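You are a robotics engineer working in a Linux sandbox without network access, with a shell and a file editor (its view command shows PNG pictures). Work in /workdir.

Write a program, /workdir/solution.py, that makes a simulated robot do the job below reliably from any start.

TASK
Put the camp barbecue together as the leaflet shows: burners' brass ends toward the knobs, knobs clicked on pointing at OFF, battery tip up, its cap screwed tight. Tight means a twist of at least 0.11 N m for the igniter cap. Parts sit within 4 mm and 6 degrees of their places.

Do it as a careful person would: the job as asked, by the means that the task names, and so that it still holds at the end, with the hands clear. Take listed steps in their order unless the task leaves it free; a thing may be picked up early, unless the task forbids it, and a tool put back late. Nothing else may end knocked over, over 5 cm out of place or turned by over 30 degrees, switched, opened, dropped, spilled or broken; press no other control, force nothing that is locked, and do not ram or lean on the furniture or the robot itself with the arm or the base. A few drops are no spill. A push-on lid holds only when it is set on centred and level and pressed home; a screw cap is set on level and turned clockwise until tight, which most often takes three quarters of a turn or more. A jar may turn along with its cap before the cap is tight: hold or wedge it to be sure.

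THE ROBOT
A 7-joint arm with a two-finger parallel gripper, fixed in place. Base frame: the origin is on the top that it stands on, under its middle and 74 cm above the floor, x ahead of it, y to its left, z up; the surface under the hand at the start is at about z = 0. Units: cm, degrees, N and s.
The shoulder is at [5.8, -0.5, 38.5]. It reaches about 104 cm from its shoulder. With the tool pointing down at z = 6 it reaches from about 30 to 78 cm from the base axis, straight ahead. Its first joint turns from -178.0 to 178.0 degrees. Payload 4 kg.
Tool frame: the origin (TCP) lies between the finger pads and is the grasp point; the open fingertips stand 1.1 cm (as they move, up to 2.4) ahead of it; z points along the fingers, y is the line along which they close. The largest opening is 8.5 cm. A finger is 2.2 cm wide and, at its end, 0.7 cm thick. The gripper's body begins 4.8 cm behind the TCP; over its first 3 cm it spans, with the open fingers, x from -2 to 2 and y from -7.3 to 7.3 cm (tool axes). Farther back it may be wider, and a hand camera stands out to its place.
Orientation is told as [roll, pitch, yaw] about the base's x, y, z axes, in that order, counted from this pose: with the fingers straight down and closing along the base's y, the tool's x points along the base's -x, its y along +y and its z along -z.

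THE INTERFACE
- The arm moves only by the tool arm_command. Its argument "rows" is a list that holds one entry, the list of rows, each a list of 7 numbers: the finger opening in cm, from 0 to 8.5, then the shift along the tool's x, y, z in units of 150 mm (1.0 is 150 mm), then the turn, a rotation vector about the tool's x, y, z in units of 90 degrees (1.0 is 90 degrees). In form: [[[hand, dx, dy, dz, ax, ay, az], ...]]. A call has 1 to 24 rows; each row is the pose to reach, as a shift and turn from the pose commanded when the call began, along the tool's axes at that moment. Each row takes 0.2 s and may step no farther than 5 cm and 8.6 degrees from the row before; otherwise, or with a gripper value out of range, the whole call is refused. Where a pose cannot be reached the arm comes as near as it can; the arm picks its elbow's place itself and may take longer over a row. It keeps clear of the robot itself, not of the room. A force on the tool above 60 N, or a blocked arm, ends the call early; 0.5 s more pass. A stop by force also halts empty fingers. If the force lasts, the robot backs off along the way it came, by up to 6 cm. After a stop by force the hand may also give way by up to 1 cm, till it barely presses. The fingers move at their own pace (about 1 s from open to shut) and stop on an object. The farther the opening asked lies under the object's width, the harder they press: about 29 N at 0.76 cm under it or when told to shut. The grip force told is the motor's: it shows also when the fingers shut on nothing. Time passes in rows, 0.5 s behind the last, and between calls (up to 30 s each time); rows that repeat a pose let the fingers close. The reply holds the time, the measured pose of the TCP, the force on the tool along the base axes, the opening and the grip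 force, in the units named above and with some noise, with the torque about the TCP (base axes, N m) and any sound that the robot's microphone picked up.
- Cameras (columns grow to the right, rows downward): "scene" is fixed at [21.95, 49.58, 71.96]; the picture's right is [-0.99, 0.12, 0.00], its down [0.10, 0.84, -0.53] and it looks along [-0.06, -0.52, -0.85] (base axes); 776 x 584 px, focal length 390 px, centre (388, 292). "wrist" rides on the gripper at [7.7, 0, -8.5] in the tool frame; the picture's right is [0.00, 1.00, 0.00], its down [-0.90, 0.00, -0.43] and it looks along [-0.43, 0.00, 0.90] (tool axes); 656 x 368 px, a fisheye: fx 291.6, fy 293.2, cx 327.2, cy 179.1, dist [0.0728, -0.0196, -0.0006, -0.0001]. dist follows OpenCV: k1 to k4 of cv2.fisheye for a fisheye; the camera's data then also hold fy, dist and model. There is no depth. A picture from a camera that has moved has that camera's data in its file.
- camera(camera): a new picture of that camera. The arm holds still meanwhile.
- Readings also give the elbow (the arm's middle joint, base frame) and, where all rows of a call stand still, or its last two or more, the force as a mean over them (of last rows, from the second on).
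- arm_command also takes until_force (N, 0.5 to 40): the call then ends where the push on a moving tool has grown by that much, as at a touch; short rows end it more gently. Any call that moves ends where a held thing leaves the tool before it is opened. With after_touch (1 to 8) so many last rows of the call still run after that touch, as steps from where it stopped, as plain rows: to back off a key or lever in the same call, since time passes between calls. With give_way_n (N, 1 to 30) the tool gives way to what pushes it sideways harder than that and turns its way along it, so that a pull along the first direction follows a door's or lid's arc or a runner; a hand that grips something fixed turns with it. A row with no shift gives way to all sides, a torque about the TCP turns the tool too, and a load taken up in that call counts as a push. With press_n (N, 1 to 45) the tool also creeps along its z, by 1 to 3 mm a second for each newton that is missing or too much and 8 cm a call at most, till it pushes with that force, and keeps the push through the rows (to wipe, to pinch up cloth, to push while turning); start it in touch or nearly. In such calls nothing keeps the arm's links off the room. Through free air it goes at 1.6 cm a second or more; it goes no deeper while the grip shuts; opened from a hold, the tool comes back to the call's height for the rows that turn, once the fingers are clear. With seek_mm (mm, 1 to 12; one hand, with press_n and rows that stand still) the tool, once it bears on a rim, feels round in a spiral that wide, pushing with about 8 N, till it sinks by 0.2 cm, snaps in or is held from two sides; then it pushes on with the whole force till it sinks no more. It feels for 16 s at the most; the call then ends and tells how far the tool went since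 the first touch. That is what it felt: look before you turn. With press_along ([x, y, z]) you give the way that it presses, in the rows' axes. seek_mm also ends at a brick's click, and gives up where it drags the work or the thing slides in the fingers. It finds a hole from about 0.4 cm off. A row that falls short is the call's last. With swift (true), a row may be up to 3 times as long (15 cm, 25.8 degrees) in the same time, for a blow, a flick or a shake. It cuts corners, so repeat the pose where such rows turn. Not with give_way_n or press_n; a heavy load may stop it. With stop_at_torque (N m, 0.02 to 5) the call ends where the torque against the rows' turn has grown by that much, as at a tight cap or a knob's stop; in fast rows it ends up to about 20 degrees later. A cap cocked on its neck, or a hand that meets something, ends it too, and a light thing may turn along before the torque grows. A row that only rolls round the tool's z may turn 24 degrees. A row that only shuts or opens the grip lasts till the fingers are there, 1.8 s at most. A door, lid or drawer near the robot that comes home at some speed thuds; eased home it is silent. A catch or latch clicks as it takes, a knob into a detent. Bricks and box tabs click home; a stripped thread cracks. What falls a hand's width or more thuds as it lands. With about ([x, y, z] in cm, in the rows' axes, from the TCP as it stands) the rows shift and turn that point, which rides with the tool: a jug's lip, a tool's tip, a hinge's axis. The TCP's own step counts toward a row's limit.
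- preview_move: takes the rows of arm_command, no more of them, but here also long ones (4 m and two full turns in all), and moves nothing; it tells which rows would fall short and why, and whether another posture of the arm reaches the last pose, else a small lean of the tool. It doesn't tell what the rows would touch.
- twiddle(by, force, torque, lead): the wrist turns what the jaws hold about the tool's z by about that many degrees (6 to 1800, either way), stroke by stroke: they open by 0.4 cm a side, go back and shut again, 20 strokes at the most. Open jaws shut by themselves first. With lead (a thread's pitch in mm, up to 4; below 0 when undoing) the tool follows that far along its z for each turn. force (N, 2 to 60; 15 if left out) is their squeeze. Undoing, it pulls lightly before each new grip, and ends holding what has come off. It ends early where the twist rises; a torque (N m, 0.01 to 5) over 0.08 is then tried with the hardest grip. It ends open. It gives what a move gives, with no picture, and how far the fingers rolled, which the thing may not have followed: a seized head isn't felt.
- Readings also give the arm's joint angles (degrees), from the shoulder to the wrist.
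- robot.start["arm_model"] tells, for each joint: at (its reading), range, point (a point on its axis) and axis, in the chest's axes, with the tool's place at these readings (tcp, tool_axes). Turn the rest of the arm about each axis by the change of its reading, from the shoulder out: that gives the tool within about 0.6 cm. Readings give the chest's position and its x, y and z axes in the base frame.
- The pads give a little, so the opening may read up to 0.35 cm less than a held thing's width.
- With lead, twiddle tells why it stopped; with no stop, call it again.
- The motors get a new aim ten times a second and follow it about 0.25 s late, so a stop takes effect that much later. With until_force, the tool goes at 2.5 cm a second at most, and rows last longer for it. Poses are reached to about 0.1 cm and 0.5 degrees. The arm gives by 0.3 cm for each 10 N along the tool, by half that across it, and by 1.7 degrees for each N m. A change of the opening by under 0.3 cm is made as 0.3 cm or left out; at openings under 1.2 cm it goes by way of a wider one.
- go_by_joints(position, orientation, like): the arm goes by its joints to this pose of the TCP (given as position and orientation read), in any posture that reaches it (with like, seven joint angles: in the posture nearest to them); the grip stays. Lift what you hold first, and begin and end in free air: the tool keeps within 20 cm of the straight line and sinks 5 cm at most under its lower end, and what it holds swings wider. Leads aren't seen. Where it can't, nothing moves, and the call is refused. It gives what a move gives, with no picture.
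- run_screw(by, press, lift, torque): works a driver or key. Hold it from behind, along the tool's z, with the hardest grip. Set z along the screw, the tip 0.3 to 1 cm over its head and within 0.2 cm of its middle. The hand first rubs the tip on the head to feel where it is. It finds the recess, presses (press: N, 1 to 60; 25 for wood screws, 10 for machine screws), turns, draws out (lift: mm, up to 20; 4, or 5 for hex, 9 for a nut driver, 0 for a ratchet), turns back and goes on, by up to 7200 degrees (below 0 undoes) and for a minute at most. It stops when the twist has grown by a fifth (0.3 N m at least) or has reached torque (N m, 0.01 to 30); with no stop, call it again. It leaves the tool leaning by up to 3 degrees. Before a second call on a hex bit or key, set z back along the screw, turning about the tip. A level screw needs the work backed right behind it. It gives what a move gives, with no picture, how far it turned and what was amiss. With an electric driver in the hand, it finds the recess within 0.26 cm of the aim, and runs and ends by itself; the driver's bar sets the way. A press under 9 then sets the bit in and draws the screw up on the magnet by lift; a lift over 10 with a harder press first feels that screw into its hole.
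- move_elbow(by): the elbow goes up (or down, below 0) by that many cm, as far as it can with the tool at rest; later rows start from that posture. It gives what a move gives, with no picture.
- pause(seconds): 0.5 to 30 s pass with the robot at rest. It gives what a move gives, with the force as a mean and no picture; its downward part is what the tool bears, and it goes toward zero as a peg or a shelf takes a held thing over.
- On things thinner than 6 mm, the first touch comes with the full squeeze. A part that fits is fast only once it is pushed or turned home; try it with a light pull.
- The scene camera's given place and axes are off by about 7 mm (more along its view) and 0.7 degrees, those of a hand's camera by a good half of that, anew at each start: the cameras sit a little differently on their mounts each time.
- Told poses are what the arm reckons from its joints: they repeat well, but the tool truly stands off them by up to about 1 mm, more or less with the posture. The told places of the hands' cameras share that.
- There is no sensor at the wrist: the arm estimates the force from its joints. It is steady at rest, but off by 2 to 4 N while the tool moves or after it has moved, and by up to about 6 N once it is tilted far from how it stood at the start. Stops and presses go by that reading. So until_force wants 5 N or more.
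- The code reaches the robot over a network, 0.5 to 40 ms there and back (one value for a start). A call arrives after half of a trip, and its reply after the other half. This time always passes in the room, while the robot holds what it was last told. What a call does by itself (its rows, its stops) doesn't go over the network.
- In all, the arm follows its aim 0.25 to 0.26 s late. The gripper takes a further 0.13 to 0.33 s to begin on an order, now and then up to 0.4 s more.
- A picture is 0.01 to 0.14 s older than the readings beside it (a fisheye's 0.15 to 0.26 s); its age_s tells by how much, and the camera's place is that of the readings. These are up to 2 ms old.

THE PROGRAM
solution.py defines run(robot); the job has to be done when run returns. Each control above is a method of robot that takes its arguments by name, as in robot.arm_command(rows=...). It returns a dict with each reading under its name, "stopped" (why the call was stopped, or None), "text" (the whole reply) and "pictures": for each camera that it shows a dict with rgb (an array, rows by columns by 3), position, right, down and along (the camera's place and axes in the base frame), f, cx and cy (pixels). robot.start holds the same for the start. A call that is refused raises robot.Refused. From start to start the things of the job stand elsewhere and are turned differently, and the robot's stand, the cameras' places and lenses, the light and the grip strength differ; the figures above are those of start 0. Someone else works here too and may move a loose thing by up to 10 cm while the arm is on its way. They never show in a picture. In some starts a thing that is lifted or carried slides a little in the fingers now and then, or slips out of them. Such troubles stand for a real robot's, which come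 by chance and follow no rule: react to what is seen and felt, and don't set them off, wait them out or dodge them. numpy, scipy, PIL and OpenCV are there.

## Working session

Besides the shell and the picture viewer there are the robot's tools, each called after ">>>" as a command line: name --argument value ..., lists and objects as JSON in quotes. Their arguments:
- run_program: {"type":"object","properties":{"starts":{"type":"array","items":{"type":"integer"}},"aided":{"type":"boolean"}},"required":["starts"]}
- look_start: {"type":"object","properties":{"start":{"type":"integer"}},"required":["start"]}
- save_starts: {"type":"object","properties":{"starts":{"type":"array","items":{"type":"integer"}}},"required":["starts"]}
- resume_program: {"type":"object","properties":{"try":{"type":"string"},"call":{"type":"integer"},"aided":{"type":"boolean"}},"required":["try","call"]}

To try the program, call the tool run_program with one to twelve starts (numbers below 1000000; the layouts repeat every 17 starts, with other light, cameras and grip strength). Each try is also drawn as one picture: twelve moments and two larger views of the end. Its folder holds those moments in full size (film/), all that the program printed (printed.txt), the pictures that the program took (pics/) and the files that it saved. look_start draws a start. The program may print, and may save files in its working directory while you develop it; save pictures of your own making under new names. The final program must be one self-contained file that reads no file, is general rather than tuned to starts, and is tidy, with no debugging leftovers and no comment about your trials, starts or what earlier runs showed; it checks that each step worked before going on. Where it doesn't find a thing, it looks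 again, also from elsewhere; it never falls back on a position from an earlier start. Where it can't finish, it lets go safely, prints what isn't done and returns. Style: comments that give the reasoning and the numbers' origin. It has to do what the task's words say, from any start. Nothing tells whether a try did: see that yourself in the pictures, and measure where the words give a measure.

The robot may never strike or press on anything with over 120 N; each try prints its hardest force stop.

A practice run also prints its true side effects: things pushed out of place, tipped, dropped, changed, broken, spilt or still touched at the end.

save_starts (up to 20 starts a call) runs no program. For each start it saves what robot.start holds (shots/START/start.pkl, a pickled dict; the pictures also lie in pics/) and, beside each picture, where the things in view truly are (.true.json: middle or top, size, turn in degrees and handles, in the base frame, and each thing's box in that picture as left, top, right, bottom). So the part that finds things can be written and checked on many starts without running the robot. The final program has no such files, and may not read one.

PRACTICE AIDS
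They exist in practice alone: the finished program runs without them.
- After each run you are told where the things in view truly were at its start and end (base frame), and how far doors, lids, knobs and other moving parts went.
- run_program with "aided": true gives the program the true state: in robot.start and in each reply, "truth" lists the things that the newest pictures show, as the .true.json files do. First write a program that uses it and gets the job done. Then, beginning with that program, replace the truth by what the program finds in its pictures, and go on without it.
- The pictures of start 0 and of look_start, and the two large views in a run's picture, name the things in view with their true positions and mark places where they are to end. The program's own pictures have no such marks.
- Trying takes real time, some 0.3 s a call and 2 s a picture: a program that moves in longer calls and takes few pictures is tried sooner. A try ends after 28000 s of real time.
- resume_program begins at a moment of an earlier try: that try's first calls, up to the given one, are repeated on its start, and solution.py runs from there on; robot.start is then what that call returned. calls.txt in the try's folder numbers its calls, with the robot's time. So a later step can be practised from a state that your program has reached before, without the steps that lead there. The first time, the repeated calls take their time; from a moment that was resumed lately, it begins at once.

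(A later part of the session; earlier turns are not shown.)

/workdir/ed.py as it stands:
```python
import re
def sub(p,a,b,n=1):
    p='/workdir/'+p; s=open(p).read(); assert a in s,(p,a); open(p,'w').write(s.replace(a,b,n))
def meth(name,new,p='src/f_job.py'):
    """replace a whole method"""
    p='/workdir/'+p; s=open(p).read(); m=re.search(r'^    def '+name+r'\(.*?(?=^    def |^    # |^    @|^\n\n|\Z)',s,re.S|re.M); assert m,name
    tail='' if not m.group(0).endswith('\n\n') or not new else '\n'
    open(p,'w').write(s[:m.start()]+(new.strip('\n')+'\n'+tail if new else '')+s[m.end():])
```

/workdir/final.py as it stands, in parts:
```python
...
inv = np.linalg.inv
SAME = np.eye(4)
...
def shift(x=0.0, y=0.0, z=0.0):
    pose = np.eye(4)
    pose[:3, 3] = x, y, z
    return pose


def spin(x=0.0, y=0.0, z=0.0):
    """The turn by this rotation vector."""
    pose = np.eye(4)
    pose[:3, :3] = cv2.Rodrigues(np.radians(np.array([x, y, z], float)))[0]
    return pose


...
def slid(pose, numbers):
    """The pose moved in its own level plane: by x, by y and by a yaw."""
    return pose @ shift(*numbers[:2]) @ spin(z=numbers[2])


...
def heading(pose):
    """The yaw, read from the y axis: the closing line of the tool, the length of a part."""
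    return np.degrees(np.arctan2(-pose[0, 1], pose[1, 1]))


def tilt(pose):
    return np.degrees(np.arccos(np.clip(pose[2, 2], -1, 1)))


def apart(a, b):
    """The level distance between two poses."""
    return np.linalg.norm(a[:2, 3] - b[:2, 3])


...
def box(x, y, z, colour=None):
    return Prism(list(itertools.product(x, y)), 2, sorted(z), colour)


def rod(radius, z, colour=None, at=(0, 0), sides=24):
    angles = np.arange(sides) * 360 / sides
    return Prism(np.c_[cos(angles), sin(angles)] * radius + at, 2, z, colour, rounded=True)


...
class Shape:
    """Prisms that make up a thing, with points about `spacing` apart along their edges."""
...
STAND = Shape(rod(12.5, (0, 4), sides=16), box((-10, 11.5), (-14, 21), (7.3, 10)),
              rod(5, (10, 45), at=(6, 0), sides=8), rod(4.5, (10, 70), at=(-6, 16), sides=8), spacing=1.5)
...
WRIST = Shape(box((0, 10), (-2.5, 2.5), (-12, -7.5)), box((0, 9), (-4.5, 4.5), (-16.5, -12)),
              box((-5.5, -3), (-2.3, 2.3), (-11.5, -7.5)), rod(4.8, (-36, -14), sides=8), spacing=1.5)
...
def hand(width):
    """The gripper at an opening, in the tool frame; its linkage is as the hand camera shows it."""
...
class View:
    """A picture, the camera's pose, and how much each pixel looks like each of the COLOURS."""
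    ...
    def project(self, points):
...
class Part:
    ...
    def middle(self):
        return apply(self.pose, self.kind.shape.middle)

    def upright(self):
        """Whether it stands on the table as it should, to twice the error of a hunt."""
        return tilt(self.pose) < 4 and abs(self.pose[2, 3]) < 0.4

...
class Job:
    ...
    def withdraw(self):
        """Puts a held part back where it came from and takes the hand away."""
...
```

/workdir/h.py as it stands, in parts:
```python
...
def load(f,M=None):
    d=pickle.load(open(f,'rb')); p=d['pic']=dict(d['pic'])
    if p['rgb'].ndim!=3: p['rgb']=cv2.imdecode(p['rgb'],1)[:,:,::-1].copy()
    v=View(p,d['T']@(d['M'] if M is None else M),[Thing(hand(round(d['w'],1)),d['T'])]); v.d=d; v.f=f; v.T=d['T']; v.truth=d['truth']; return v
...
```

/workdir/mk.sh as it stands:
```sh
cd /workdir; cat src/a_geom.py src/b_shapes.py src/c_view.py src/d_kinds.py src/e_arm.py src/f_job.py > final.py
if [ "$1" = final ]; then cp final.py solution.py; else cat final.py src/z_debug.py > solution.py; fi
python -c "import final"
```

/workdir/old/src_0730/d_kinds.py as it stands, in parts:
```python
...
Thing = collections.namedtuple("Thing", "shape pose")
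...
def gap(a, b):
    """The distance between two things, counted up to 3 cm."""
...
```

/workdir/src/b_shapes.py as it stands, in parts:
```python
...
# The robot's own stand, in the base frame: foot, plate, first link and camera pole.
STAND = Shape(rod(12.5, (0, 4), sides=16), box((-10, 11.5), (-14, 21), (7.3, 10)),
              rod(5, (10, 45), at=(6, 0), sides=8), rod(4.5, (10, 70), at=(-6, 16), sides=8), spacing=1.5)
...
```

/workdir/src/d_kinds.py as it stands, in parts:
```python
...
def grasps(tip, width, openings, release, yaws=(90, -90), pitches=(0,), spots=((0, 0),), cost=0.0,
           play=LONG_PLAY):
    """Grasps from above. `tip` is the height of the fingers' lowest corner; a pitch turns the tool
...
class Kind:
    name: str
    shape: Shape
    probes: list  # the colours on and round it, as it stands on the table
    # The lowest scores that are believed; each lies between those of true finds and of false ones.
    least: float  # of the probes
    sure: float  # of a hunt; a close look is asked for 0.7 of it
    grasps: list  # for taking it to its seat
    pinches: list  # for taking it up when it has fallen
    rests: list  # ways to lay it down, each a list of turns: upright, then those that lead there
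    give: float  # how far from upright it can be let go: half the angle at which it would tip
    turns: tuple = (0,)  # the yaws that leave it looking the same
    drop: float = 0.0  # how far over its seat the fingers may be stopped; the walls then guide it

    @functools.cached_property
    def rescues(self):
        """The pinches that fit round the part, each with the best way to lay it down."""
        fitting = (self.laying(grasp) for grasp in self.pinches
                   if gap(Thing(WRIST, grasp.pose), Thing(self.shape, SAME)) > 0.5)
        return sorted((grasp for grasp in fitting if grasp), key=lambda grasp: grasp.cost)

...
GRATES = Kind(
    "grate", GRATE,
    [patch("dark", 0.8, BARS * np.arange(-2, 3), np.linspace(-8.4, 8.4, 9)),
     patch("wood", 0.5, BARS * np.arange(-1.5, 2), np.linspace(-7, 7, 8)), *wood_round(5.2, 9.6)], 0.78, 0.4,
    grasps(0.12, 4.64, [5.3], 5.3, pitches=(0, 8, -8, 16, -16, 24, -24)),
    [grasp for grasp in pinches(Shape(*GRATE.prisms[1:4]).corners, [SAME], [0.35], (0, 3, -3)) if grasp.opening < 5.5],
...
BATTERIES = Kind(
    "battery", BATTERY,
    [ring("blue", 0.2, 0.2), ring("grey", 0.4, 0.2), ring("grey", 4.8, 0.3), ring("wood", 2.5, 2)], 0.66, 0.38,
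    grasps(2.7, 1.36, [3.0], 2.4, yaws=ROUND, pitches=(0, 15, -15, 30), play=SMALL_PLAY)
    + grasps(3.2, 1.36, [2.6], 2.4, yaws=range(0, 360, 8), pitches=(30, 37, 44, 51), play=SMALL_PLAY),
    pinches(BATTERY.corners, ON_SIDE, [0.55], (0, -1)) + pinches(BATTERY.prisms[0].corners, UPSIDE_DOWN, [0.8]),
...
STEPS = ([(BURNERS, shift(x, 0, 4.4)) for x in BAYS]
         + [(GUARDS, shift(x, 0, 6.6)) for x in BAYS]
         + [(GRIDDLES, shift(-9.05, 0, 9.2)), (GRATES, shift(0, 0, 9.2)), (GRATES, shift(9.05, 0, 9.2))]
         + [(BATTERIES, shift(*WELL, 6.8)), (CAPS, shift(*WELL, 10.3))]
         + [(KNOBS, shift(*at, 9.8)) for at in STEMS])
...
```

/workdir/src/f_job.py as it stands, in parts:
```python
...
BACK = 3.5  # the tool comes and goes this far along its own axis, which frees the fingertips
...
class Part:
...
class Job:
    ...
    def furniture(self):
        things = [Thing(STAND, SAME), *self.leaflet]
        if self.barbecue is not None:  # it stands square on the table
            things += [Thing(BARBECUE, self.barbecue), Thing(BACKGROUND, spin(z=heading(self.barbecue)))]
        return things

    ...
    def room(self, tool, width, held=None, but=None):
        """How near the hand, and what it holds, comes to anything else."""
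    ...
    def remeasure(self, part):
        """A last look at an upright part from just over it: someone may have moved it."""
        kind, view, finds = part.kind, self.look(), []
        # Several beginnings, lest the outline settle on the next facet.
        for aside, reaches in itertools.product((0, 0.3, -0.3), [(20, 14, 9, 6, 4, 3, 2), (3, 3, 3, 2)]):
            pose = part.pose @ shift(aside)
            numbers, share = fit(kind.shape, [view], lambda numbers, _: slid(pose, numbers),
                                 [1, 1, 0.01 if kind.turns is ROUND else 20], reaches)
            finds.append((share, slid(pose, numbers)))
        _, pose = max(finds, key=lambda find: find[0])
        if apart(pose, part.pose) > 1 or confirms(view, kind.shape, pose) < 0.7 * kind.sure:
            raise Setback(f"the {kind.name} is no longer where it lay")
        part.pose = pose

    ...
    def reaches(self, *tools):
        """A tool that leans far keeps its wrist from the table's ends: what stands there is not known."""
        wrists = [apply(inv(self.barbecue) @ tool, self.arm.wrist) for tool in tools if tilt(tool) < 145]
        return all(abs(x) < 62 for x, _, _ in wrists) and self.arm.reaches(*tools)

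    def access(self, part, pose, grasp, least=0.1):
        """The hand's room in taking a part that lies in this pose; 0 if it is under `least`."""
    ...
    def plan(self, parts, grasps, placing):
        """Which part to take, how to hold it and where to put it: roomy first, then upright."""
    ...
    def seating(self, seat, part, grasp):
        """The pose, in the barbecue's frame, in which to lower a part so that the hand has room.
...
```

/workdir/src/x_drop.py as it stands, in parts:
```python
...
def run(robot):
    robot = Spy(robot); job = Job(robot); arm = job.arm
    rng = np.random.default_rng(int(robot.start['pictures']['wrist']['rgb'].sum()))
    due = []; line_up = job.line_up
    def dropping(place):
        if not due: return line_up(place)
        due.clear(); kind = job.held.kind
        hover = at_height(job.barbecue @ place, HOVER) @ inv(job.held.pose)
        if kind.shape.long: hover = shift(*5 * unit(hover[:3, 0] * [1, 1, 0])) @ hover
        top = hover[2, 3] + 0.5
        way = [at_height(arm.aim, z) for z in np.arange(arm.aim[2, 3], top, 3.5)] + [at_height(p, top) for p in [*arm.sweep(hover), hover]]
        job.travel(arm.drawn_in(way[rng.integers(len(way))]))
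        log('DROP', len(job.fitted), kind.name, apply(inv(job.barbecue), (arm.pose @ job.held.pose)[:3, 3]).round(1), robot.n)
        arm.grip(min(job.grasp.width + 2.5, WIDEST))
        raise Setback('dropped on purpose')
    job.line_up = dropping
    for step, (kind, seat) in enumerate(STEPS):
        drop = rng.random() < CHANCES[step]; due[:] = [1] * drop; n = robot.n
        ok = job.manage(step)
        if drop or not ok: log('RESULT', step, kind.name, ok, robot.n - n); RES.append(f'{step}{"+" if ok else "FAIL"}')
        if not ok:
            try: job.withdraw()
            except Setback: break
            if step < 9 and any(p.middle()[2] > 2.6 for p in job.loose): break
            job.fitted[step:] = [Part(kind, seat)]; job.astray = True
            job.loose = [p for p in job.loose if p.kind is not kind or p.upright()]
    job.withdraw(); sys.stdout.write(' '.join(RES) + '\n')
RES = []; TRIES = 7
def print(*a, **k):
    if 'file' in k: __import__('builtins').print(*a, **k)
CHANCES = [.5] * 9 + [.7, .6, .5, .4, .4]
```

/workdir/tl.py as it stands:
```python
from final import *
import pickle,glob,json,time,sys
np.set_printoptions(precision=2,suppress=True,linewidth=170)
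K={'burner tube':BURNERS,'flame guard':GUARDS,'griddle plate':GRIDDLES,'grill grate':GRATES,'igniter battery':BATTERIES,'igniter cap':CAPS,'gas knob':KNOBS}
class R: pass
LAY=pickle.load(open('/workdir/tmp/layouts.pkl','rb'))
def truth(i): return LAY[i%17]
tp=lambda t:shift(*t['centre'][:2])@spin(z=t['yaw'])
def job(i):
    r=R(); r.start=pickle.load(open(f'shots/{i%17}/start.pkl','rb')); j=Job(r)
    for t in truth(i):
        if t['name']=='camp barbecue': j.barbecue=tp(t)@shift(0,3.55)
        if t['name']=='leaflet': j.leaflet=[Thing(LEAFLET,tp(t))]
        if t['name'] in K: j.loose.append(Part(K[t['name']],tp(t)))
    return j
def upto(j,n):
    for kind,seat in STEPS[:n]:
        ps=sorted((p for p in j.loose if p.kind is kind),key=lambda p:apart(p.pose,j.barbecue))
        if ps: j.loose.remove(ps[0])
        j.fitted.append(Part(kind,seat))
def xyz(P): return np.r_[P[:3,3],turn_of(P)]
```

```bash
cd /workdir && export OMP_NUM_THREADS=1 OPENBLAS_NUM_THREADS=1 && sed -i 's/confirms(view, kind.shape, pose) < 0.7 \* kind.sure/confirms(view, kind.shape, pose) < 0.5 * kind.sure/' src/f_job.py && sed -i 's/a close look is asked for 0.7 of it/a close look is asked for half of it/' src/d_kinds.py && sh mk.sh && cat > tmp/bat.py <<'EOF'
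import sys; sys.path.insert(0,'/workdir')
from tl import *
j=job(5); upto(j,9); j.barbecue=shift(37,-8.41)@spin(z=133.54)
p=next(p for p in j.loose if p.kind is BATTERIES); kind,seat=STEPS[9]
print(p.pose[:3,3], j.barbecue@[22,10.8,0,1])
p.pose=shift(14.1,0)@spin(z=133.54)
rows=[]
for g in kind.grasps:
    tool=p.pose@g.pose; way=[tool]+[shift(z=z) @ tool @ shift(z=-BACK) for z in (0, 4, 8)]
    r=[min(min(gap(Thing(hand(g.opening),w),o),gap(Thing(WRIST,w),o)) for w in way) for o in j.furniture()]
    if min(r)>-1.5: print(round(180-tilt(g.pose)),round(heading(tool)),np.round(r,1),j.arm.reaches(way[0]),j.arm.reaches(way[-1]),j.seating(seat,p,g) is not None)
EOF
python tmp/bat.py; grep -h "plan.*battery" runs/*_start{5,22,39,56,73,124}/log.txt | cut -c1-200
```

```text
[14.1  0.   0. ] [14.02  0.1   0.    1.  ]
15 134 [-1.   3.  -0.2  3. ] False False True
15 164 [ 0.1  3.  -0.1  3. ] False False True
15 -166 [ 0.1  3.  -0.1  3. ] False False True
15 -136 [-0.9  3.   1.2  3. ] False False True
15 -106 [-1.4  3.   1.4  3. ] False False True
30 -76 [-1.2  3.   0.1  3. ] False False True
30 -46 [-0.8  3.  -0.7  3. ] False False True
30 -16 [-1.1  3.  -0.9  3. ] False False True
30 14 [-1.   3.  -0.1  3. ] False False True
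30 44 [-1.   3.   1.1  3. ] False False True
30 74 [-1.2  3.   1.4  3. ] False False True
44 -98 [-1.3  3.   0.7  1. ] False False True
51 -98 [-1.3  3.   1.  -1.5] True True True
37 -90 [-1.3  3.   0.2  3. ] False False True
44 -90 [-1.3  3.   0.2  3. ] False False True
51 -90 [-1.3  3.   0.2  1.3] True True True
30 -82 [-1.3  3.   0.3  3. ] False False True
37 -82 [-1.3  3.  -0.5  3. ] False False True
44 -82 [-1.3  3.  -0.7  3. ] False False True
51 -82 [-1.3  3.  -0.7  3. ] True True True
30 -74 [-1.2  3.   0.5  3. ] False False True
37 -74 [-1.3  3.  -0.3  3. ] False False True
44 -74 [-1.3  3.  -0.9  3. ] True True True
51 -74 [-1.3  3.  -1.2  3. ] True True True
30 -66 [-1.3  3.   0.7  3. ] False False True
37 -66 [-1.1  3.   0.   3. ] False False True
44 -66 [-0.9  3.  -0.7  3. ] True True True
51 -66 [-0.8  3.  -1.3  3. ] True True True
30 -58 [-0.9  3.   0.5  3. ] False False True
37 -58 [-0.6  3.   0.2  3. ] False False True
44 -58 [-0.4  3.  -0.7  3. ] True True True
51 -58 [-0.2  3.  -1.2  3. ] True True True
30 -50 [-0.6  3.  -0.5  3. ] False False True
37 -50 [-0.2  3.  -0.5  3. ] False True True
44 -50 [-0.   3.  -0.6  3. ] True True True
51 -50 [-0.   3.  -1.1  3. ] True True True
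30 -42 [-1.   3.  -0.4  3. ] False False True
37 -42 [-0.1  3.  -1.   3. ] False True True
44 -42 [-0.   3.  -1.1  3. ] True True True
51 -42 [ 0.1  3.  -1.4  3. ] True True True
30 -34 [-1.3  3.  -0.5  3. ] False False True
37 -34 [-0.1  3.  -1.   3. ] True True True
44 -34 [ 0.2  3.  -1.   3. ] True True True
51 -34 [ 0.1  3.  -1.5  3. ] True True True
30 -26 [-1.3  3.  -0.6  3. ] False False True
37 -26 [ 0.1  3.  -0.9  3. ] True True True
44 -26 [ 0.4  3.  -1.   3. ] True True True
51 -26 [ 0.3  3.  -1.   3. ] True True True
30 -18 [-1.2  3.  -0.6  3. ] False False True
37 -18 [ 0.3  3.  -1.1  3. ] True True True
44 -18 [ 0.5  3.  -0.6  3. ] True True True
51 -18 [ 0.5  3.  -1.1  3. ] True True True
30 -10 [-1.   3.  -0.5  3. ] False False True
37 -10 [ 0.4  3.  -1.1  3. ] True True True
44 -10 [ 0.5  3.  -1.   3. ] True True True
51 -10 [ 0.7  3.  -1.5  3. ] True True True
30 -2 [-0.9  3.  -0.3  3. ] False False True
37 -2 [ 0.5  3.  -0.9  3. ] True True True
44 -2 [ 0.6  3.  -1.   3. ] True True True
51 -2 [ 0.7  3.  -1.4  3. ] True True True
30 6 [-1.  3.  0.  3.] False False True
37 6 [ 0.5  3.  -0.5  3. ] True True True
44 6 [ 0.5  3.  -1.   3. ] True True True
51 6 [ 0.7  3.  -1.1  3. ] True True True
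30 14 [-1.   3.   0.1  3. ] False False True
37 14 [ 0.3  3.  -0.5  3. ] True True True
44 14 [ 0.5  3.  -0.9  3. ] True True True
51 14 [ 0.6  3.  -1.1  3. ] True True True
30 22 [-1.3  3.   0.3  3. ] False False True
37 22 [ 0.3  3.  -0.3  3. ] True True True
44 22 [ 0.5  3.  -0.9  3. ] True True True
51 22 [ 0.5  3.  -1.1  3. ] True True True
30 30 [-1.2  3.   0.5  3. ] False False True
37 30 [0.1 3.  0.1 3. ] True True True
44 30 [ 0.3  3.  -0.3  3. ] True True True
51 30 [ 0.2  3.  -0.5  3. ] True True True
30 38 [-1.2  3.   0.8  3. ] False False True
37 38 [-0.1  3.   0.5  3. ] True True True
44 38 [0.1 3.  0.3 3. ] True True True
51 38 [ 0.1  3.  -0.6  3. ] True True True
30 46 [-0.9  3.   1.1  3. ] False False True
37 46 [-0.2  3.   0.6  3. ] True True True
44 46 [-0.   3.  -0.2  3. ] True True True
51 46 [ 0.1  3.  -0.7  3. ] True True True
30 54 [-0.6  3.   0.6  3. ] False False True
37 54 [-0.3  3.   0.2  3. ] False True True
44 54 [-0.1  3.   0.1  3. ] True True True
51 54 [-0.1  3.  -0.1  3. ] True True True
30 62 [-1.1  3.   0.9  3. ] False False True
37 62 [-0.8  3.   0.9  3. ] False False True
44 62 [-0.6  3.   0.9  3. ] True True True
51 62 [-0.4  3.   0.9  3. ] True True True
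30 70 [-1.3  3.   1.6  3. ] False False True
37 70 [-1.3  3.   1.4  3. ] False False True
44 70 [-1.1  3.   1.4  3. ] True True True
51 70 [-1.1  3.   1.7  3. ] True True True
30 78 [-1.2  3.   1.5  3. ] False False True
37 78 [-1.3  3.   1.9  3. ] False False True
44 78 [-1.3  3.   2.2  3. ] True True True
51 78 [-1.3  3.   2.5  3. ] True True True
30 86 [-1.3  3.   2.2  3. ] False False True
37 86 [-1.3  3.   2.5  3. ] False False True
44 86 [-1.3  3.   2.8  3. ] False True True
51 86 [-1.3  3.   3.   3. ] True True True
37 94 [-1.3  3.   3.   3. ] False False True
44 94 [-1.3  3.   3.   3. ] False False True
51 94 [-1.3  3.   3.   3. ] True True True
44 102 [-1.3  3.   3.   3. ] False False True
51 102 [-1.3  3.   3.   3. ] True True True
51 110 [-1.3  3.   3.   3. ] True True True
  plan #65 t106 cpu0.4 ('battery', array([ 21.9,  10.8, -74.6]), 'w1.36 at[ 0.9 -0.4] yaw-24 tilt44', array([ 10.3, -13. ,   6.8,   0. ,   0. , 150. ]))
  plan #62 t93 cpu0.3 ('battery', array([ 21.8,  11. , -74.1]), 'w1.36 at[ 0.9 -0.4] yaw-24 tilt44', array([ 10.3, -13. ,   6.8,   0. ,   0. , 150. ]))
  plan #64 t106 cpu0.3 ('battery', array([ 21.8,  10.9, -74.3]), 'w1.36 at[ 0.9 -0.4] yaw-24 tilt44', array([ 10.3, -13. ,   6.8,   0. ,   0. , 150. ]))
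  plan #499 t734 cpu0.5 ('battery', array([21.8, 10.8, -0. ]), 'w1.36 at[-0.1 -1. ] yaw-96 tilt44', array([  10.3,  -13. ,    6.8,   -0. ,   -0. , -150. ]))grep: runs/*_start39/log.txt: No such file or directory
```

View /workdir/runs/035_start141/film.png

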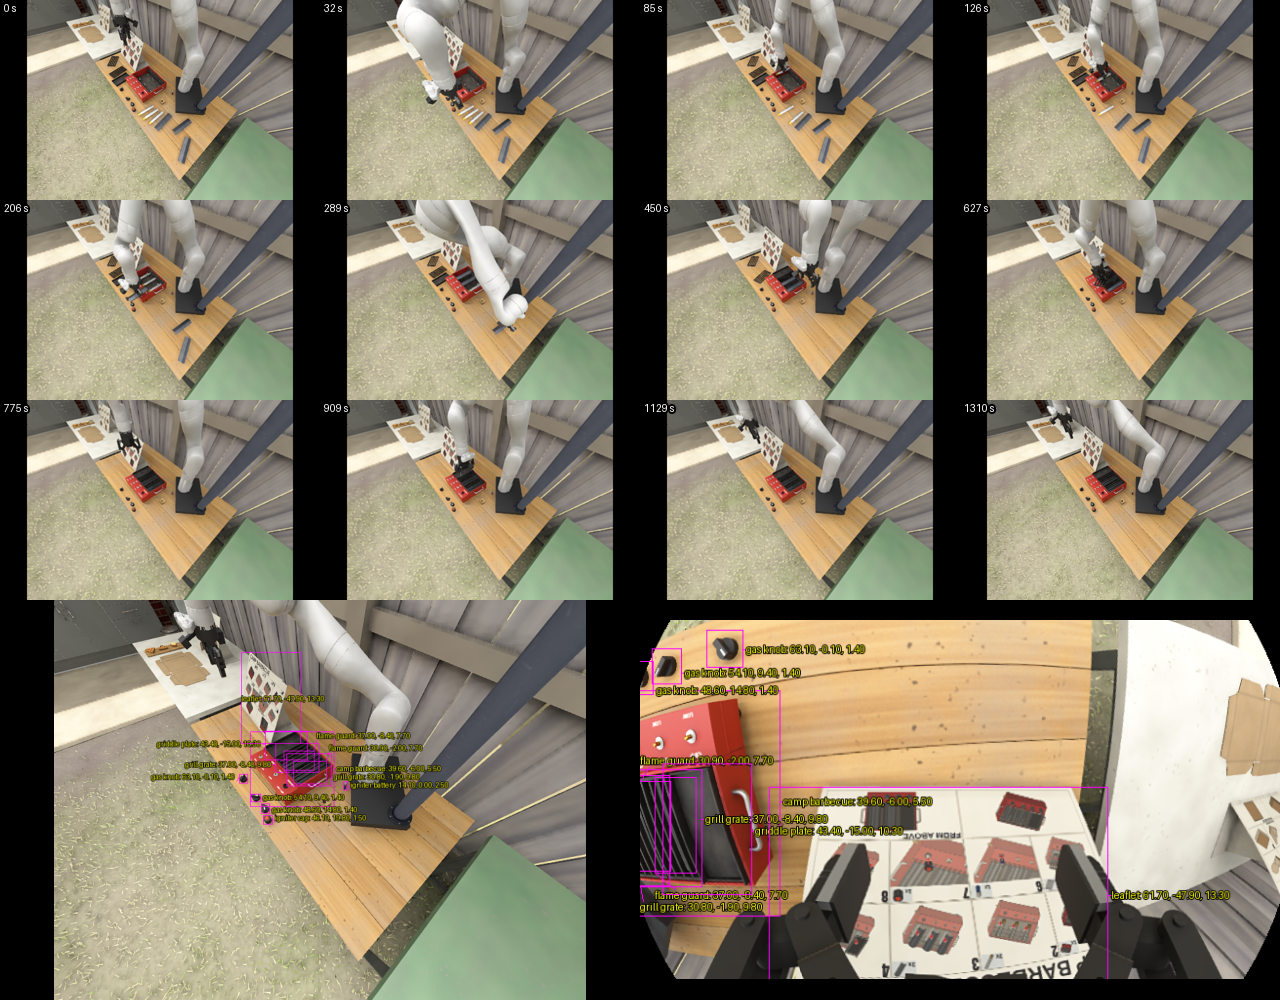

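```bash
cd /workdir && export OMP_NUM_THREADS=1 OPENBLAS_NUM_THREADS=1 && cat > tmp/bat2.py <<'EOF'
import sys; sys.path.insert(0,'/workdir')
from tl import *
j=job(5); upto(j,9); j.barbecue=shift(37,-8.41)@spin(z=133.54)
p=next(p for p in j.loose if p.kind is BATTERIES); kind,seat=STEPS[9]
p.pose=shift(14.1,0)
SP=[Shape(q,spacing=1) for q in STAND.prisms]
for tip,op in ((3.2,2.6),(3.7,2.6),(3.2,2.2),(3.7,2.2)):
  rows=[]
  for g in grasps(tip,1.36,[op],2.4,yaws=range(0,360,4),pitches=range(30,56,3)):
    tool=p.pose@g.pose; way=[tool]+[shift(z=z) @ tool @ shift(z=-BACK) for z in (0, 4, 8)]
    r=[j.room(w,op,but=p) for w in way]
    if min(r[:2])>0 and j.arm.reaches(way[0],way[-1]): rows.append((min(r),min(r[:2]),round(180-tilt(g.pose)),round(heading(tool)),np.round(r,2),j.seating(seat,p,g) is not None,[round(gap(Thing(hand(op),tool),Thing(s,SAME)),1) for s in SP[:2]]))
  print(tip,op)
  for r in sorted(rows,key=lambda r:-r[0])[:4]+sorted(rows,key=lambda r:-r[1])[:3]: print('  ',*r[2:])
EOF
python tmp/bat2.py | sed 's/np.float64//g'
```

```text
3.2 2.6
   39 36 [0.19 0.78 2.12 1.94] True [(0.2), (1.1)]
   42 36 [0.15 0.5  2.24 2.42] True [(0.2), (1.1)]
   45 36 [0.12 0.26 2.34 2.61] True [(0.1), (1.2)]
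   39 32 [0.11 1.09 2.27 2.01] True [(0.2), (1.2)]
   39 36 [0.19 0.78 2.12 1.94] True [(0.2), (1.1)]
   42 36 [0.15 0.5  2.24 2.42] True [(0.2), (1.1)]
   45 36 [0.12 0.26 2.34 2.61] True [(0.1), (1.2)]
3.7 2.6
   42 40 [0.47 0.59 2.07 2.7 ] True [(0.4), (0.9)]
   42 44 [0.41 0.87 2.03 2.61] True [(0.4), (0.6)]
   45 40 [0.39 0.5  2.19 2.87] True [(0.4), (0.8)]
   42 36 [0.37 0.78 2.24 2.79] True [(0.4), (0.9)]
   42 40 [0.47 0.59 2.07 2.7 ] True [(0.4), (0.9)]
   42 44 [0.41 0.87 2.03 2.61] True [(0.4), (0.6)]
   45 40 [0.39 0.5  2.19 2.87] True [(0.4), (0.8)]
3.2 2.2
   42 36 [0.22 0.49 2.34 2.4 ] True [(0.2), (1.3)]
   39 36 [0.2  0.76 2.22 1.94] True [(0.2), (1.2)]
   45 36 [0.19 0.25 2.43 2.59] True [(0.2), (1.3)]
   42 40 [0.13 0.46 2.19 2.31] True [(0.1), (1.1)]
   42 36 [0.22 0.49 2.34 2.4 ] True [(0.2), (1.3)]
   39 36 [0.2  0.76 2.22 1.94] True [(0.2), (1.2)]
   45 36 [0.19 0.25 2.43 2.59] True [(0.2), (1.3)]
3.7 2.2
   42 40 [0.45 0.71 2.19 2.68] True [(0.5), (0.9)]
   42 44 [0.45 0.87 2.04 2.59] True [(0.5), (0.8)]
   42 36 [0.37 0.77 2.34 2.77] True [(0.5), (1.0)]
   39 36 [0.35 1.   2.11 2.32] True [(0.4), (0.9)]
   42 40 [0.45 0.71 2.19 2.68] True [(0.5), (0.9)]
   42 44 [0.45 0.87 2.04 2.59] True [(0.5), (0.8)]
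   42 36 [0.37 0.77 2.34 2.77] True [(0.5), (1.0)]
```

```bash
cd /workdir && export OMP_NUM_THREADS=1 OPENBLAS_NUM_THREADS=1 && cat vp.py | head -30; grep -n -A6 "plan.*battery" runs/031_start124/log.txt runs/*_start22/log.txt runs/*_start56/log.txt | cut -c1-170; ls runs/031_start124 | grep pkl | tr '\n' ' '
```

```text
import sys,cv2,numpy as np,pickle
# vp.py scale cols gamma files...
scale,cols,g=float(sys.argv[1]),int(sys.argv[2]),float(sys.argv[3])
ims=[]
for f in sys.argv[4:]:
    if f.endswith('pkl'):
        im=pickle.load(open(f,'rb'))['pic']['rgb']; im=im[:,:,::-1] if im.ndim==3 else cv2.imdecode(im,1)
    else: im=cv2.imread(f)
    im=(255*(im/255.)**g).astype(np.uint8)
    im=cv2.resize(im,None,fx=scale,fy=scale,interpolation=cv2.INTER_CUBIC if scale>1 else cv2.INTER_AREA)
    cv2.putText(im,'/'.join(f.split('/')[-2:])[:-4],(4,14),0,.5,(0,255,255),1); ims.append(im)
H=max(i.shape[0] for i in ims);W=max(i.shape[1] for i in ims)
ims=[cv2.copyMakeBorder(i,0,H-i.shape[0],0,W-i.shape[1],cv2.BORDER_CONSTANT) for i in ims]
while len(ims)%cols: ims.append(ims[0]*0)
cv2.imwrite('tmp/v.png',np.vstack([np.hstack(ims[k:k+cols]) for k in range(0,len(ims),cols)]))
runs/031_start124/log.txt:171:  plan #499 t734 cpu0.5 ('battery', array([21.8, 10.8, -0. ]), 'w1.36 at[-0.1 -1. ] yaw-96 tilt44', array([  10.3,  -13. ,    6.8,   -0. ,  
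runs/031_start124/log.txt-172-  descend #506 t745 cpu0.0 0.0 [3.7, -1.0, 2.8]
runs/031_start124/log.txt-173-     truth v91 igniter battery [-0.01  0.02  0.06] tilt 1
runs/031_start124/log.txt-174-     fit measure_held [ 0.   -0.    0.12  0.    0.01 -0.  ] 0.25
runs/031_start124/log.txt-175-  take #511 t750 cpu0.2 1.39 29.9
runs/031_start124/log.txt-176-     truth v92 igniter battery [ 0.09  0.03 -0.11] tilt 0
runs/031_start124/log.txt-177-     fit measure_held [ 0.    0.    0.03 -0.   -0.   -0.  ] 0.31
--
runs/025_start22/log.txt:12:  plan #65 t106 cpu0.4 ('battery', array([ 21.9,  10.8, -74.6]), 'w1.36 at[ 0.9 -0.4] yaw-24 tilt44', array([ 10.3, -13. ,   6.8,   0. ,   0. 
runs/025_start22/log.txt-13-  plan #70 t118 cpu0.0 ('igniter cap', array([  14.1,  -26. , -179.6]), 'w2.96 at[0. 0.] yaw-0 tilt0', array([ 10.3, -13. ,  10.3,   0. ,   0.
runs/025_start22/log.txt-14-  plan #76 t131 cpu0.0 ('knob', array([  1.1, -24.6, -44.6]), 'w1.2 at[0. 0.] yaw90 tilt0', array([-10.5, -13. ,   9.8,   0. ,   0. ,   0. ]))
runs/025_start22/log.txt-15-  plan #80 t140 cpu0.0 ('knob', array([   8.8,  -24.4, -101.6]), 'w1.2 at[0. 0.] yaw90 tilt0', array([ -4. , -13. ,   9.8,   0. ,   0. ,   0. 
runs/025_start22/log.txt-16-  plan #84 t146 cpu0.0 ('knob', array([-12. , -24.6,  36.4]), 'w1.2 at[0. 0.] yaw90 tilt0', array([  2.5, -13. ,   9.8,   0. ,   0. ,   0. ]))
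--
runs/025_start56/log.txt:12:  plan #62 t93 cpu0.3 ('battery', array([ 21.8,  11. , -74.1]), 'w1.36 at[ 0.9 -0.4] yaw-24 tilt44', array([ 10.3, -13. ,   6.8,   0. ,   0. ,
runs/025_start56/log.txt-13-  plan #67 t106 cpu0.0 ('igniter cap', array([  14.3,  -25.9, -179.1]), 'w2.96 at[0. 0.] yaw-0 tilt0', array([ 10.3, -13. ,  10.3,   0. ,   0.
runs/025_start56/log.txt-14-  plan #73 t119 cpu0.0 ('knob', array([  1.3, -24.6, -44.1]), 'w1.2 at[0. 0.] yaw90 tilt0', array([-10.5, -13. ,   9.8,   0. ,   0. ,   0. ]))
runs/025_start56/log.txt-15-  plan #77 t128 cpu0.0 ('knob', array([   9. ,  -24.3, -101.1]), 'w1.2 at[0. 0.] yaw90 tilt0', array([ -4. , -13. ,   9.8,   0. ,   0. ,   0. 
runs/025_start56/log.txt-16-  plan #80 t132 cpu0.0 ('knob', array([-11.8, -24.7,  36.9]), 'w1.2 at[0. 0.] yaw90 tilt0', array([  2.5, -13. ,   9.8,   0. ,   0. ,   0. ]))
v001_measure_barbecue.pkl v002_measure_barbecue.pkl v003_measure_barbecue.pkl v004_measure_barbecue.pkl v005_survey.pkl v006_survey.pkl v007_survey.pkl v008_survey.pkl v009_survey.pkl v010_survey.pkl v011_survey.pkl v012_inspect.pkl v013_take.pkl v014_lower.pkl v015_check_seat.pkl v016_inspect.pkl v017_take.pkl v018_lower.pkl v019_check_seat.pkl v020_inspect.pkl v021_take.pkl v022_lower.pkl v023_check_seat.pkl v024_inspect.pkl v025_take.pkl v026_lower.pkl v027_check_seat.pkl v028_inspect.pkl v029_take.pkl v030_lower.pkl v031_check_seat.pkl v032_inspect.pkl v033_take.pkl v034_lower.pkl v035_check_seat.pkl v036_inspect.pkl v037_measure_barbecue.pkl v038_measure_barbecue.pkl v039_measure_barbecue.pkl v040_measure_barbecue.pkl v041_survey.pkl v042_survey.pkl v043_survey.pkl v044_survey.pkl v045_survey.pkl v046_survey.pkl v047_survey.pkl v048_measure_barbecue.pkl v049_measure_barbecue.pkl v050_measure_barbecue.pkl v051_measure_barbecue.pkl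 v052_survey.pkl v053_survey.pkl v054_survey.pkl v055_survey.pkl v056_survey.pkl v057_survey.pkl v058_survey.pkl v059_inspect.pkl v060_take.pkl v061_lower.pkl v062_check_seat.pkl v063_inspect.pkl v064_take.pkl v065_lower.pkl v066_check_seat.pkl v067_survey.pkl v068_survey.pkl v069_survey.pkl v070_survey.pkl v071_survey.pkl v072_survey.pkl v073_survey.pkl v074_inspect.pkl v075_take.pkl v076_lower.pkl v077_check_seat.pkl v078_measure_barbecue.pkl v079_measure_barbecue.pkl v080_measure_barbecue.pkl v081_measure_barbecue.pkl v082_survey.pkl v083_survey.pkl v084_survey.pkl v085_survey.pkl v086_survey.pkl v087_survey.pkl v088_survey.pkl v089_inspect.pkl v090_inspect.pkl v091_take.pkl v092_lower.pkl v093_check_seat.pkl v094_inspect.pkl v095_take.pkl v096_lower.pkl v097_check_seat.pkl v098_inspect.pkl v099_take.pkl v100_lower.pkl v101_check_seat.pkl v102_inspect.pkl v103_take.pkl v104_lower.pkl v105_check_seat.pkl v106_inspect.pkl v107_take.pkl v108_lower.pkl v109_check_seat.pkl 
```

```bash
cd /workdir && export OMP_NUM_THREADS=1 OPENBLAS_NUM_THREADS=1 && cat > tmp/st.py <<'EOF'
import sys; sys.path.insert(0,'/workdir')
from tl import *
ims=[]
for f in sys.argv[1:]:
    d=pickle.load(open(glob.glob(f+'*')[0],'rb')); p=d['pic']; im=p['rgb']; im=im[:,:,::-1].copy() if im.ndim==3 else cv2.imdecode(im,1); p['rgb']=im[:,:,::-1]
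    v=View(p,d['T']@d['M']); im=cv2.resize((255*(im/255.)**.6).astype(np.uint8),None,fx=1.2,fy=1.2)
    for q,c in zip(STAND.prisms[:2],((0,255,0),(255,0,255))):
        for u in v.project(Shape(q,spacing=.7).points)*1.2: cv2.circle(im,tuple(np.int32(u)),1,c,-1)
    ims.append(im)
cv2.imwrite('tmp/v.png',np.vstack([np.hstack(ims[k:k+2]) for k in range(0,len(ims),2)]))
EOF
python tmp/st.py runs/031_start124/v089 runs/031_start124/v090 runs/031_start124/v082 runs/031_start124/v084
```

```text
(no output)
```

View /workdir/tmp/v.png

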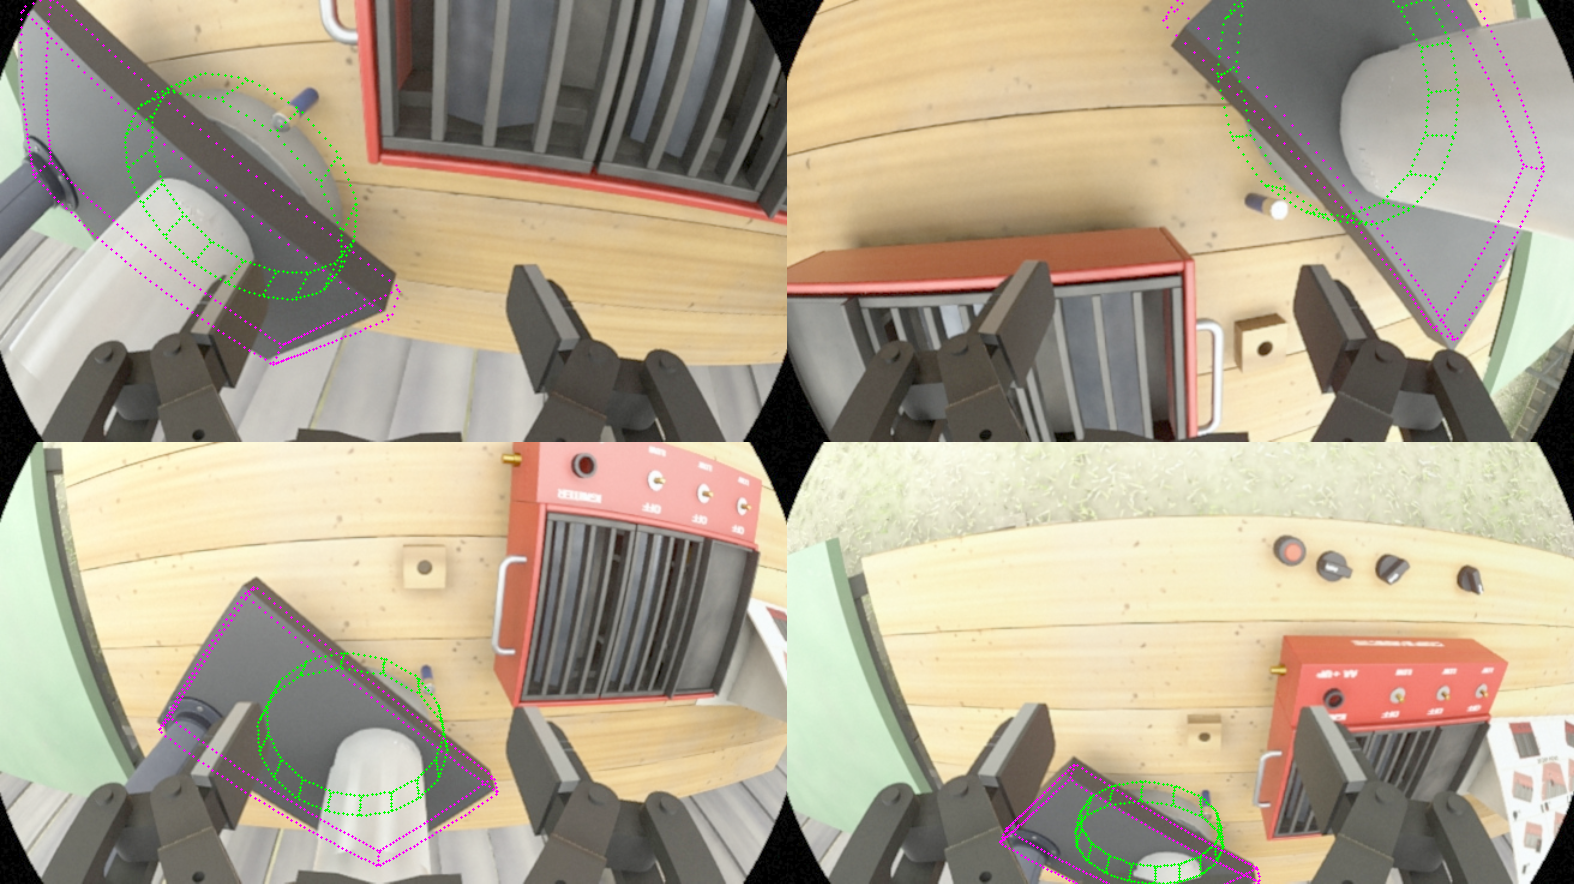

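```bash
cd /workdir && export OMP_NUM_THREADS=1 OPENBLAS_NUM_THREADS=1 && cat > tmp/st.py <<'EOF'
import sys; sys.path.insert(0,'/workdir')
from tl import *
ims=[]
P=[rod(12,(0,1.5),sides=32),rod(9.5,(1.5,1.6),sides=32),box((-10,11.5),(-14,21),(6.5,10))]
for f in sys.argv[1:]:
    d=pickle.load(open(glob.glob(f+'*')[0],'rb')); p=d['pic']; im=p['rgb']; im=im[:,:,::-1].copy() if im.ndim==3 else cv2.imdecode(im,1); p['rgb']=im[:,:,::-1]
    v=View(p,d['T']@d['M']); S=2.4; im=cv2.resize((255*(im/255.)**.6).astype(np.uint8),None,fx=S,fy=S,interpolation=cv2.INTER_CUBIC)
    for q,c in zip(P,((0,255,0),(0,255,255),(255,0,255))):
        sh=Shape(q,spacing=1.5); pts=sh.points[sh.points[:,0]>4]
        for u in (v.project(pts)+.5)*S: cv2.circle(im,tuple(np.int32(u)),1,c,-1)
    c=np.int32(v.project(np.array([10,0,3.]))*S); im=cv2.copyMakeBorder(im,400,400,400,400,0); ims.append(im[c[1]+150:c[1]+650,c[0]+150:c[0]+650])
cv2.imwrite('tmp/v.png',np.vstack([np.hstack(ims[k:k+3]) for k in range(0,len(ims),3)]))
EOF
grep -h -A3 "plan.*battery" runs/035_start13[5-8]/log.txt runs/033_start12[79]/log.txt | grep -o 'remeasure #.* v[0-9]*'; python tmp/st.py runs/031_start124/v089 runs/031_start124/v090 runs/035_start141/v005 runs/035_start135/v005 runs/035_start138/v005 runs/035_start137/v005
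```

```text
remeasure #461 t730 cpu0.1 v73
remeasure #373 t633 cpu0.1 v50
remeasure #427 t700 cpu0.1 v62
remeasure #416 t656 cpu0.1 v61
remeasure #363 t575 cpu0.1 v50
remeasure #368 t613 cpu0.1 v50
```

View /workdir/tmp/v.png

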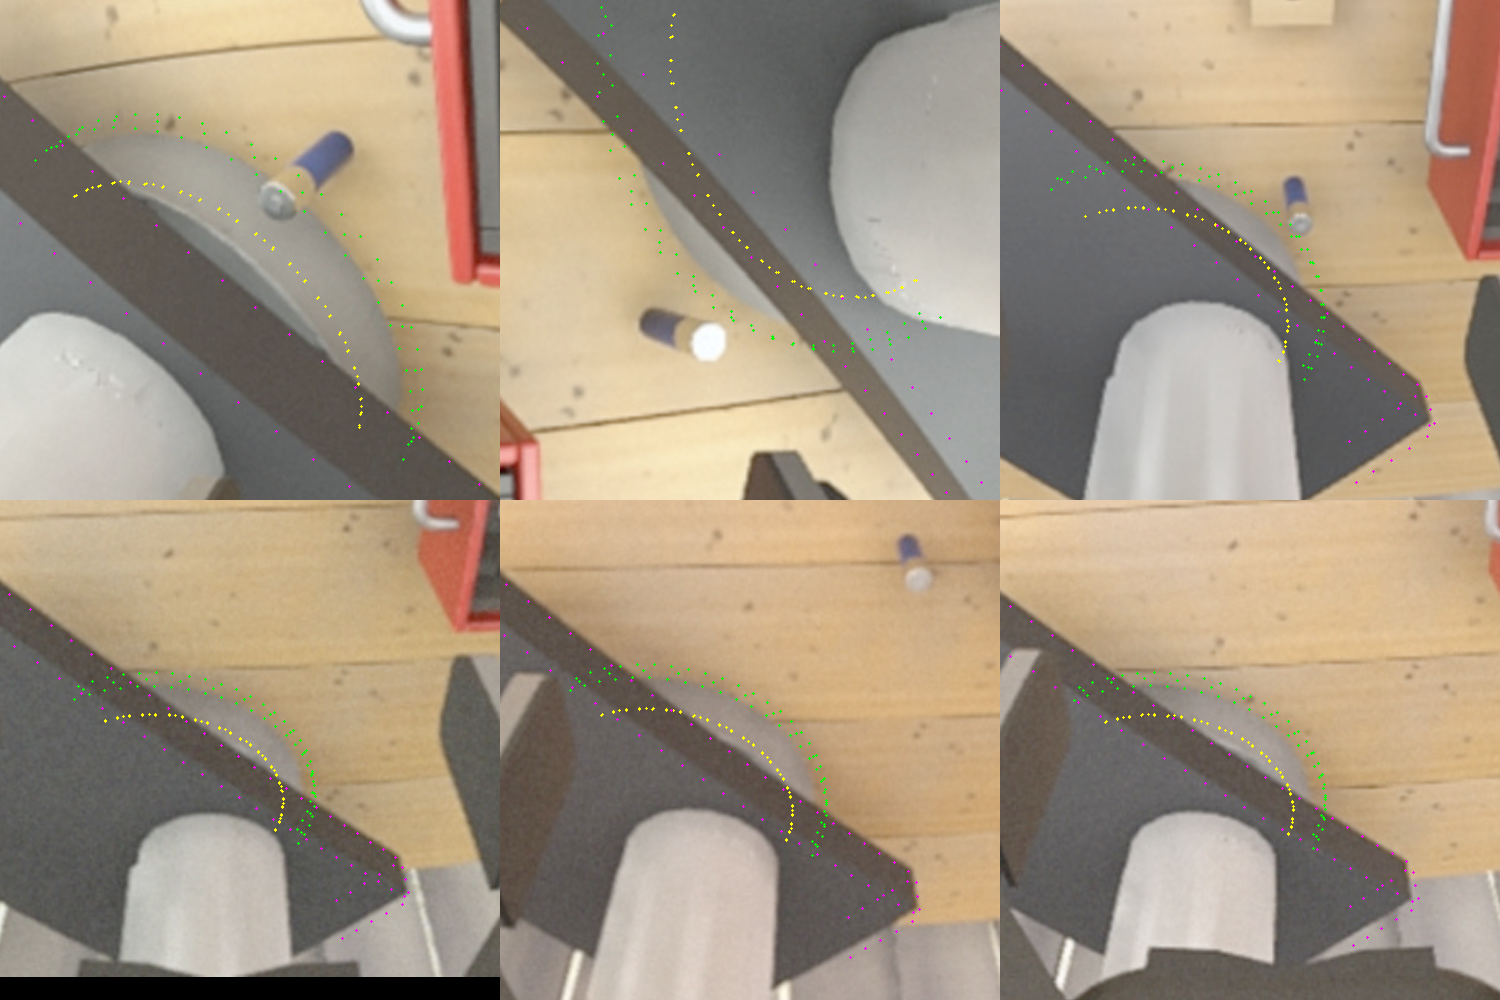

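```bash
cd /workdir && export OMP_NUM_THREADS=1 OPENBLAS_NUM_THREADS=1 && python - <<'EOF'
from ed import *
sub('src/b_shapes.py','rod(12.5, (0, 4), sides=16), box((-10, 11.5), (-14, 21), (7.3, 10))','rod(11.5, (0, 6.5), sides=16), box((-10, 11.5), (-14, 21), (6.5, 10))')
sub('src/d_kinds.py','yaws=range(0, 360, 8), pitches=(30, 37, 44, 51)','yaws=range(0, 360, 6), pitches=range(30, 56, 5)')
EOF
sh mk.sh; cat > tmp/t4.py <<'EOF'
"""planner margins under measuring noise, all layouts"""
import sys; sys.path.insert(0,'/workdir')
from tl import *
rng=np.random.default_rng(1)
for i in eval(sys.argv[1]):
    worst=collections.defaultdict(list)
    for rep in range(4):
        j=job(i); j.barbecue=slid(j.barbecue,rng.normal(0,[.08,.08,.2]))
        for p in j.loose: p.pose=slid(p.pose,rng.normal(0,[.12,.12,1]))
        for n,(kind,seat) in enumerate(STEPS):
            ps=sorted((p for p in j.loose if p.kind is kind),key=lambda p:apart(p.pose,j.barbecue)); pl=j.plan(ps,kind.grasps,functools.partial(j.seating,seat))
            if pl: p,g,place=pl; worst[n].append(j.access(p,p.pose,g)); j.loose.remove(p)
            else:
                if kind is not GRATES: worst[n].append(-1)
                j.loose.remove(ps[0])
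            j.fitted.append(Part(kind,seat))
    print(i,{n:np.round(v,1).tolist() for n,v in worst.items() if min(v)<.45},flush=True)
EOF
python tmp/t4.py 'range(0,17,2)' > tmp/a.txt & python tmp/t4.py 'range(1,17,2)' > tmp/b.txt; wait; sort -n tmp/a.txt tmp/b.txt
```

```text
0 {}
1 {}
2 {1: [0.4, 0.4, 0.4, -1.0], 10: [0.5, 0.6, 0.4, 0.5]}
3 {7: [0.2, 0.2]}
4 {}
5 {9: [0.4, 0.4, 0.4, 0.5]}
6 {}
7 {}
8 {}
9 {13: [0.4, 0.4, 0.4, 0.4]}
10 {}
11 {}
12 {}
13 {}
14 {13: [0.4, 0.3, 0.4, 0.3]}
15 {}
16 {}
```

```bash
cd /workdir && export OMP_NUM_THREADS=1 OPENBLAS_NUM_THREADS=1 && cat > tmp/t5.py <<'EOF'
import sys; sys.path.insert(0,'/workdir')
from tl import *
j=job(2)
for p in j.loose[:6]: print(p.kind.name, xyz(inv(j.barbecue)@p.pose)[[0,1,5]], round(max(j.access(p,p.pose,g) for g in p.kind.grasps),2))
ps=j.loose[:3]
for r in range(3):
    j=job(2); ps=j.loose[:3]; j.loose.remove(ps[r]); print('without',r,[(round(max(j.access(p,p.pose,g) for g in p.kind.grasps),2),round(max(j.access(p,p.pose,g) for g in p.kind.rescues[:600]),2)) for p in ps if p is not ps[r]])
j=job(3); upto(j,7)
for p in j.loose[:2]: print(p.kind.name, xyz(inv(j.barbecue)@p.pose)[[0,1,5]], p.pose[:2,3],[(round(180-tilt(g.pose)),round(j.access(p,p.pose,g),2),j.reaches(p.pose@g.pose)) for g in p.kind.grasps if j.reaches(p.pose@g.pose)])
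EOF
python tmp/t5.py | sed 's/np.float64//g'; grep -h 'plan' runs/035_start138/log.txt | head -3 | cut -c1-200;  grep -h 'plan.*grate\|drag' runs/035_start139/log.txt | cut -c1-200
```

```text
burner [ 21.58 -15.74   8.  ] 0.8
burner [ 26.39 -13.67   1.  ] 0.27
burner [ 30.32 -16.64   1.  ] 0.27
flame guard [37.02 -8.13 13.  ] 0.8
flame guard [ 46.94 -10.4    3.  ] 0.8
flame guard [ 59.55 -12.86 -60.  ] 0.8
without 0 [((0.27), (0.66)), ((0.27), (0.66))]
without 1 [(0.8, 0.8), (0.8, 0.8)]
without 2 [(0.8, 0.8), (0.8, 0.8)]
grate [-40.23  -7.86  -1.  ] [ 78.6 -23.6] [(24, (0.14), True), (24, (0.14), True)]
grate [ -56.    -15.01 -154.  ] [ 94.8 -29.7] []
  plan #41 t66 cpu0.5 ('burner', array([ 21.5, -15.9,   7.6]), 'w2.2 at[-0.  -0.4] yaw90 pitch15 lean15 rest0 cost0.1 room0.7', array([-9. ,  0. ,  4.5,  0. ,  6. ,  0. ]))
  plan #70 t119 cpu0.2 ('burner', array([ 26.4, -13.9,   0.6]), 'w2.2 at[0. 0.] yaw90 pitch0 lean0 rest0 cost0.2 room0.2', array([0. , 0. , 4.4, 0. , 0. , 0. ]))
  plan #99 t160 cpu0.2 ('burner', array([ 30.2, -16.9,   0.5]), 'w2.2 at[0. 0.] yaw90 pitch0 lean0 rest0 cost0.0 room0.8', array([ 9. ,  0. ,  4.5,  0. , -6. ,  0. ]))
  plan #336 t572 cpu0.1 ('grate', array([-40.2,  -7.7,  -0.5]), 'w4.64 at[0.  0.3] yaw90 pitch16 lean16 rest0 cost0.2 room0.8', array([0. , 0. , 9.1, 0. , 0. , 0. ]))
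  drag #376 t639 cpu0.2 [ 68.21 -14.83   6.38]
  plan #418 t698 cpu0.0 ('grate', array([-29.4,  -7.9,  32.1]), 'w4.64 at[0. 0.] yaw90 pitch0 lean0 rest0 cost0.0 room0.8', array([9. , 0. , 9.1, 0. , 0. , 0. ]))
```

```bash
cd /workdir && export OMP_NUM_THREADS=1 OPENBLAS_NUM_THREADS=1 && cp -r src old/src_1100 && python - <<'EOF'
from ed import *
sub('src/x_drop.py','enumerate(STEPS):','enumerate(STEPS[:9]):')
sub('src/x_drop.py','CHANCES = [.5] * 9 + [.7, .6, .5, .4, .4]','CHANCES = [.7] * 6 + [.4] * 3')
sub('src/x_drop.py','TRIES = 7','TRIES = 8')
sub('src/x_drop.py','''            try: job.withdraw()
            except Setback: break
            if step < 9 and any(p.middle()[2] > 2.6 for p in job.loose): break
            job.fitted[step:] = [Part(kind, seat)]; job.astray = True
            job.loose = [p for p in job.loose if p.kind is not kind or p.upright()]
''','''            break
''')
EOF
sh mk.sh; cat final.py src/z_debug.py src/x_drop.py > solution.py; cat lr.sh
```

```text
# recovery view of a log: lines with call numbers from $2 to $3
sh lg.sh $1 ${4:-170} | awk -v a=${2:-0} -v b=${3:-99999} '{ if (match($0, /#[0-9]+/)) n = substr($0, RSTART+1, RLENGTH-1)+0; if (n>=a && n<=b) print }' | grep -v -E 'fit (measure_barb|track_b|check_s|measure_held)|confirms|measure_barbecue #|withdraw #|truth v|dropped on purpose' | sed -e 's/np.int64//g'
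```

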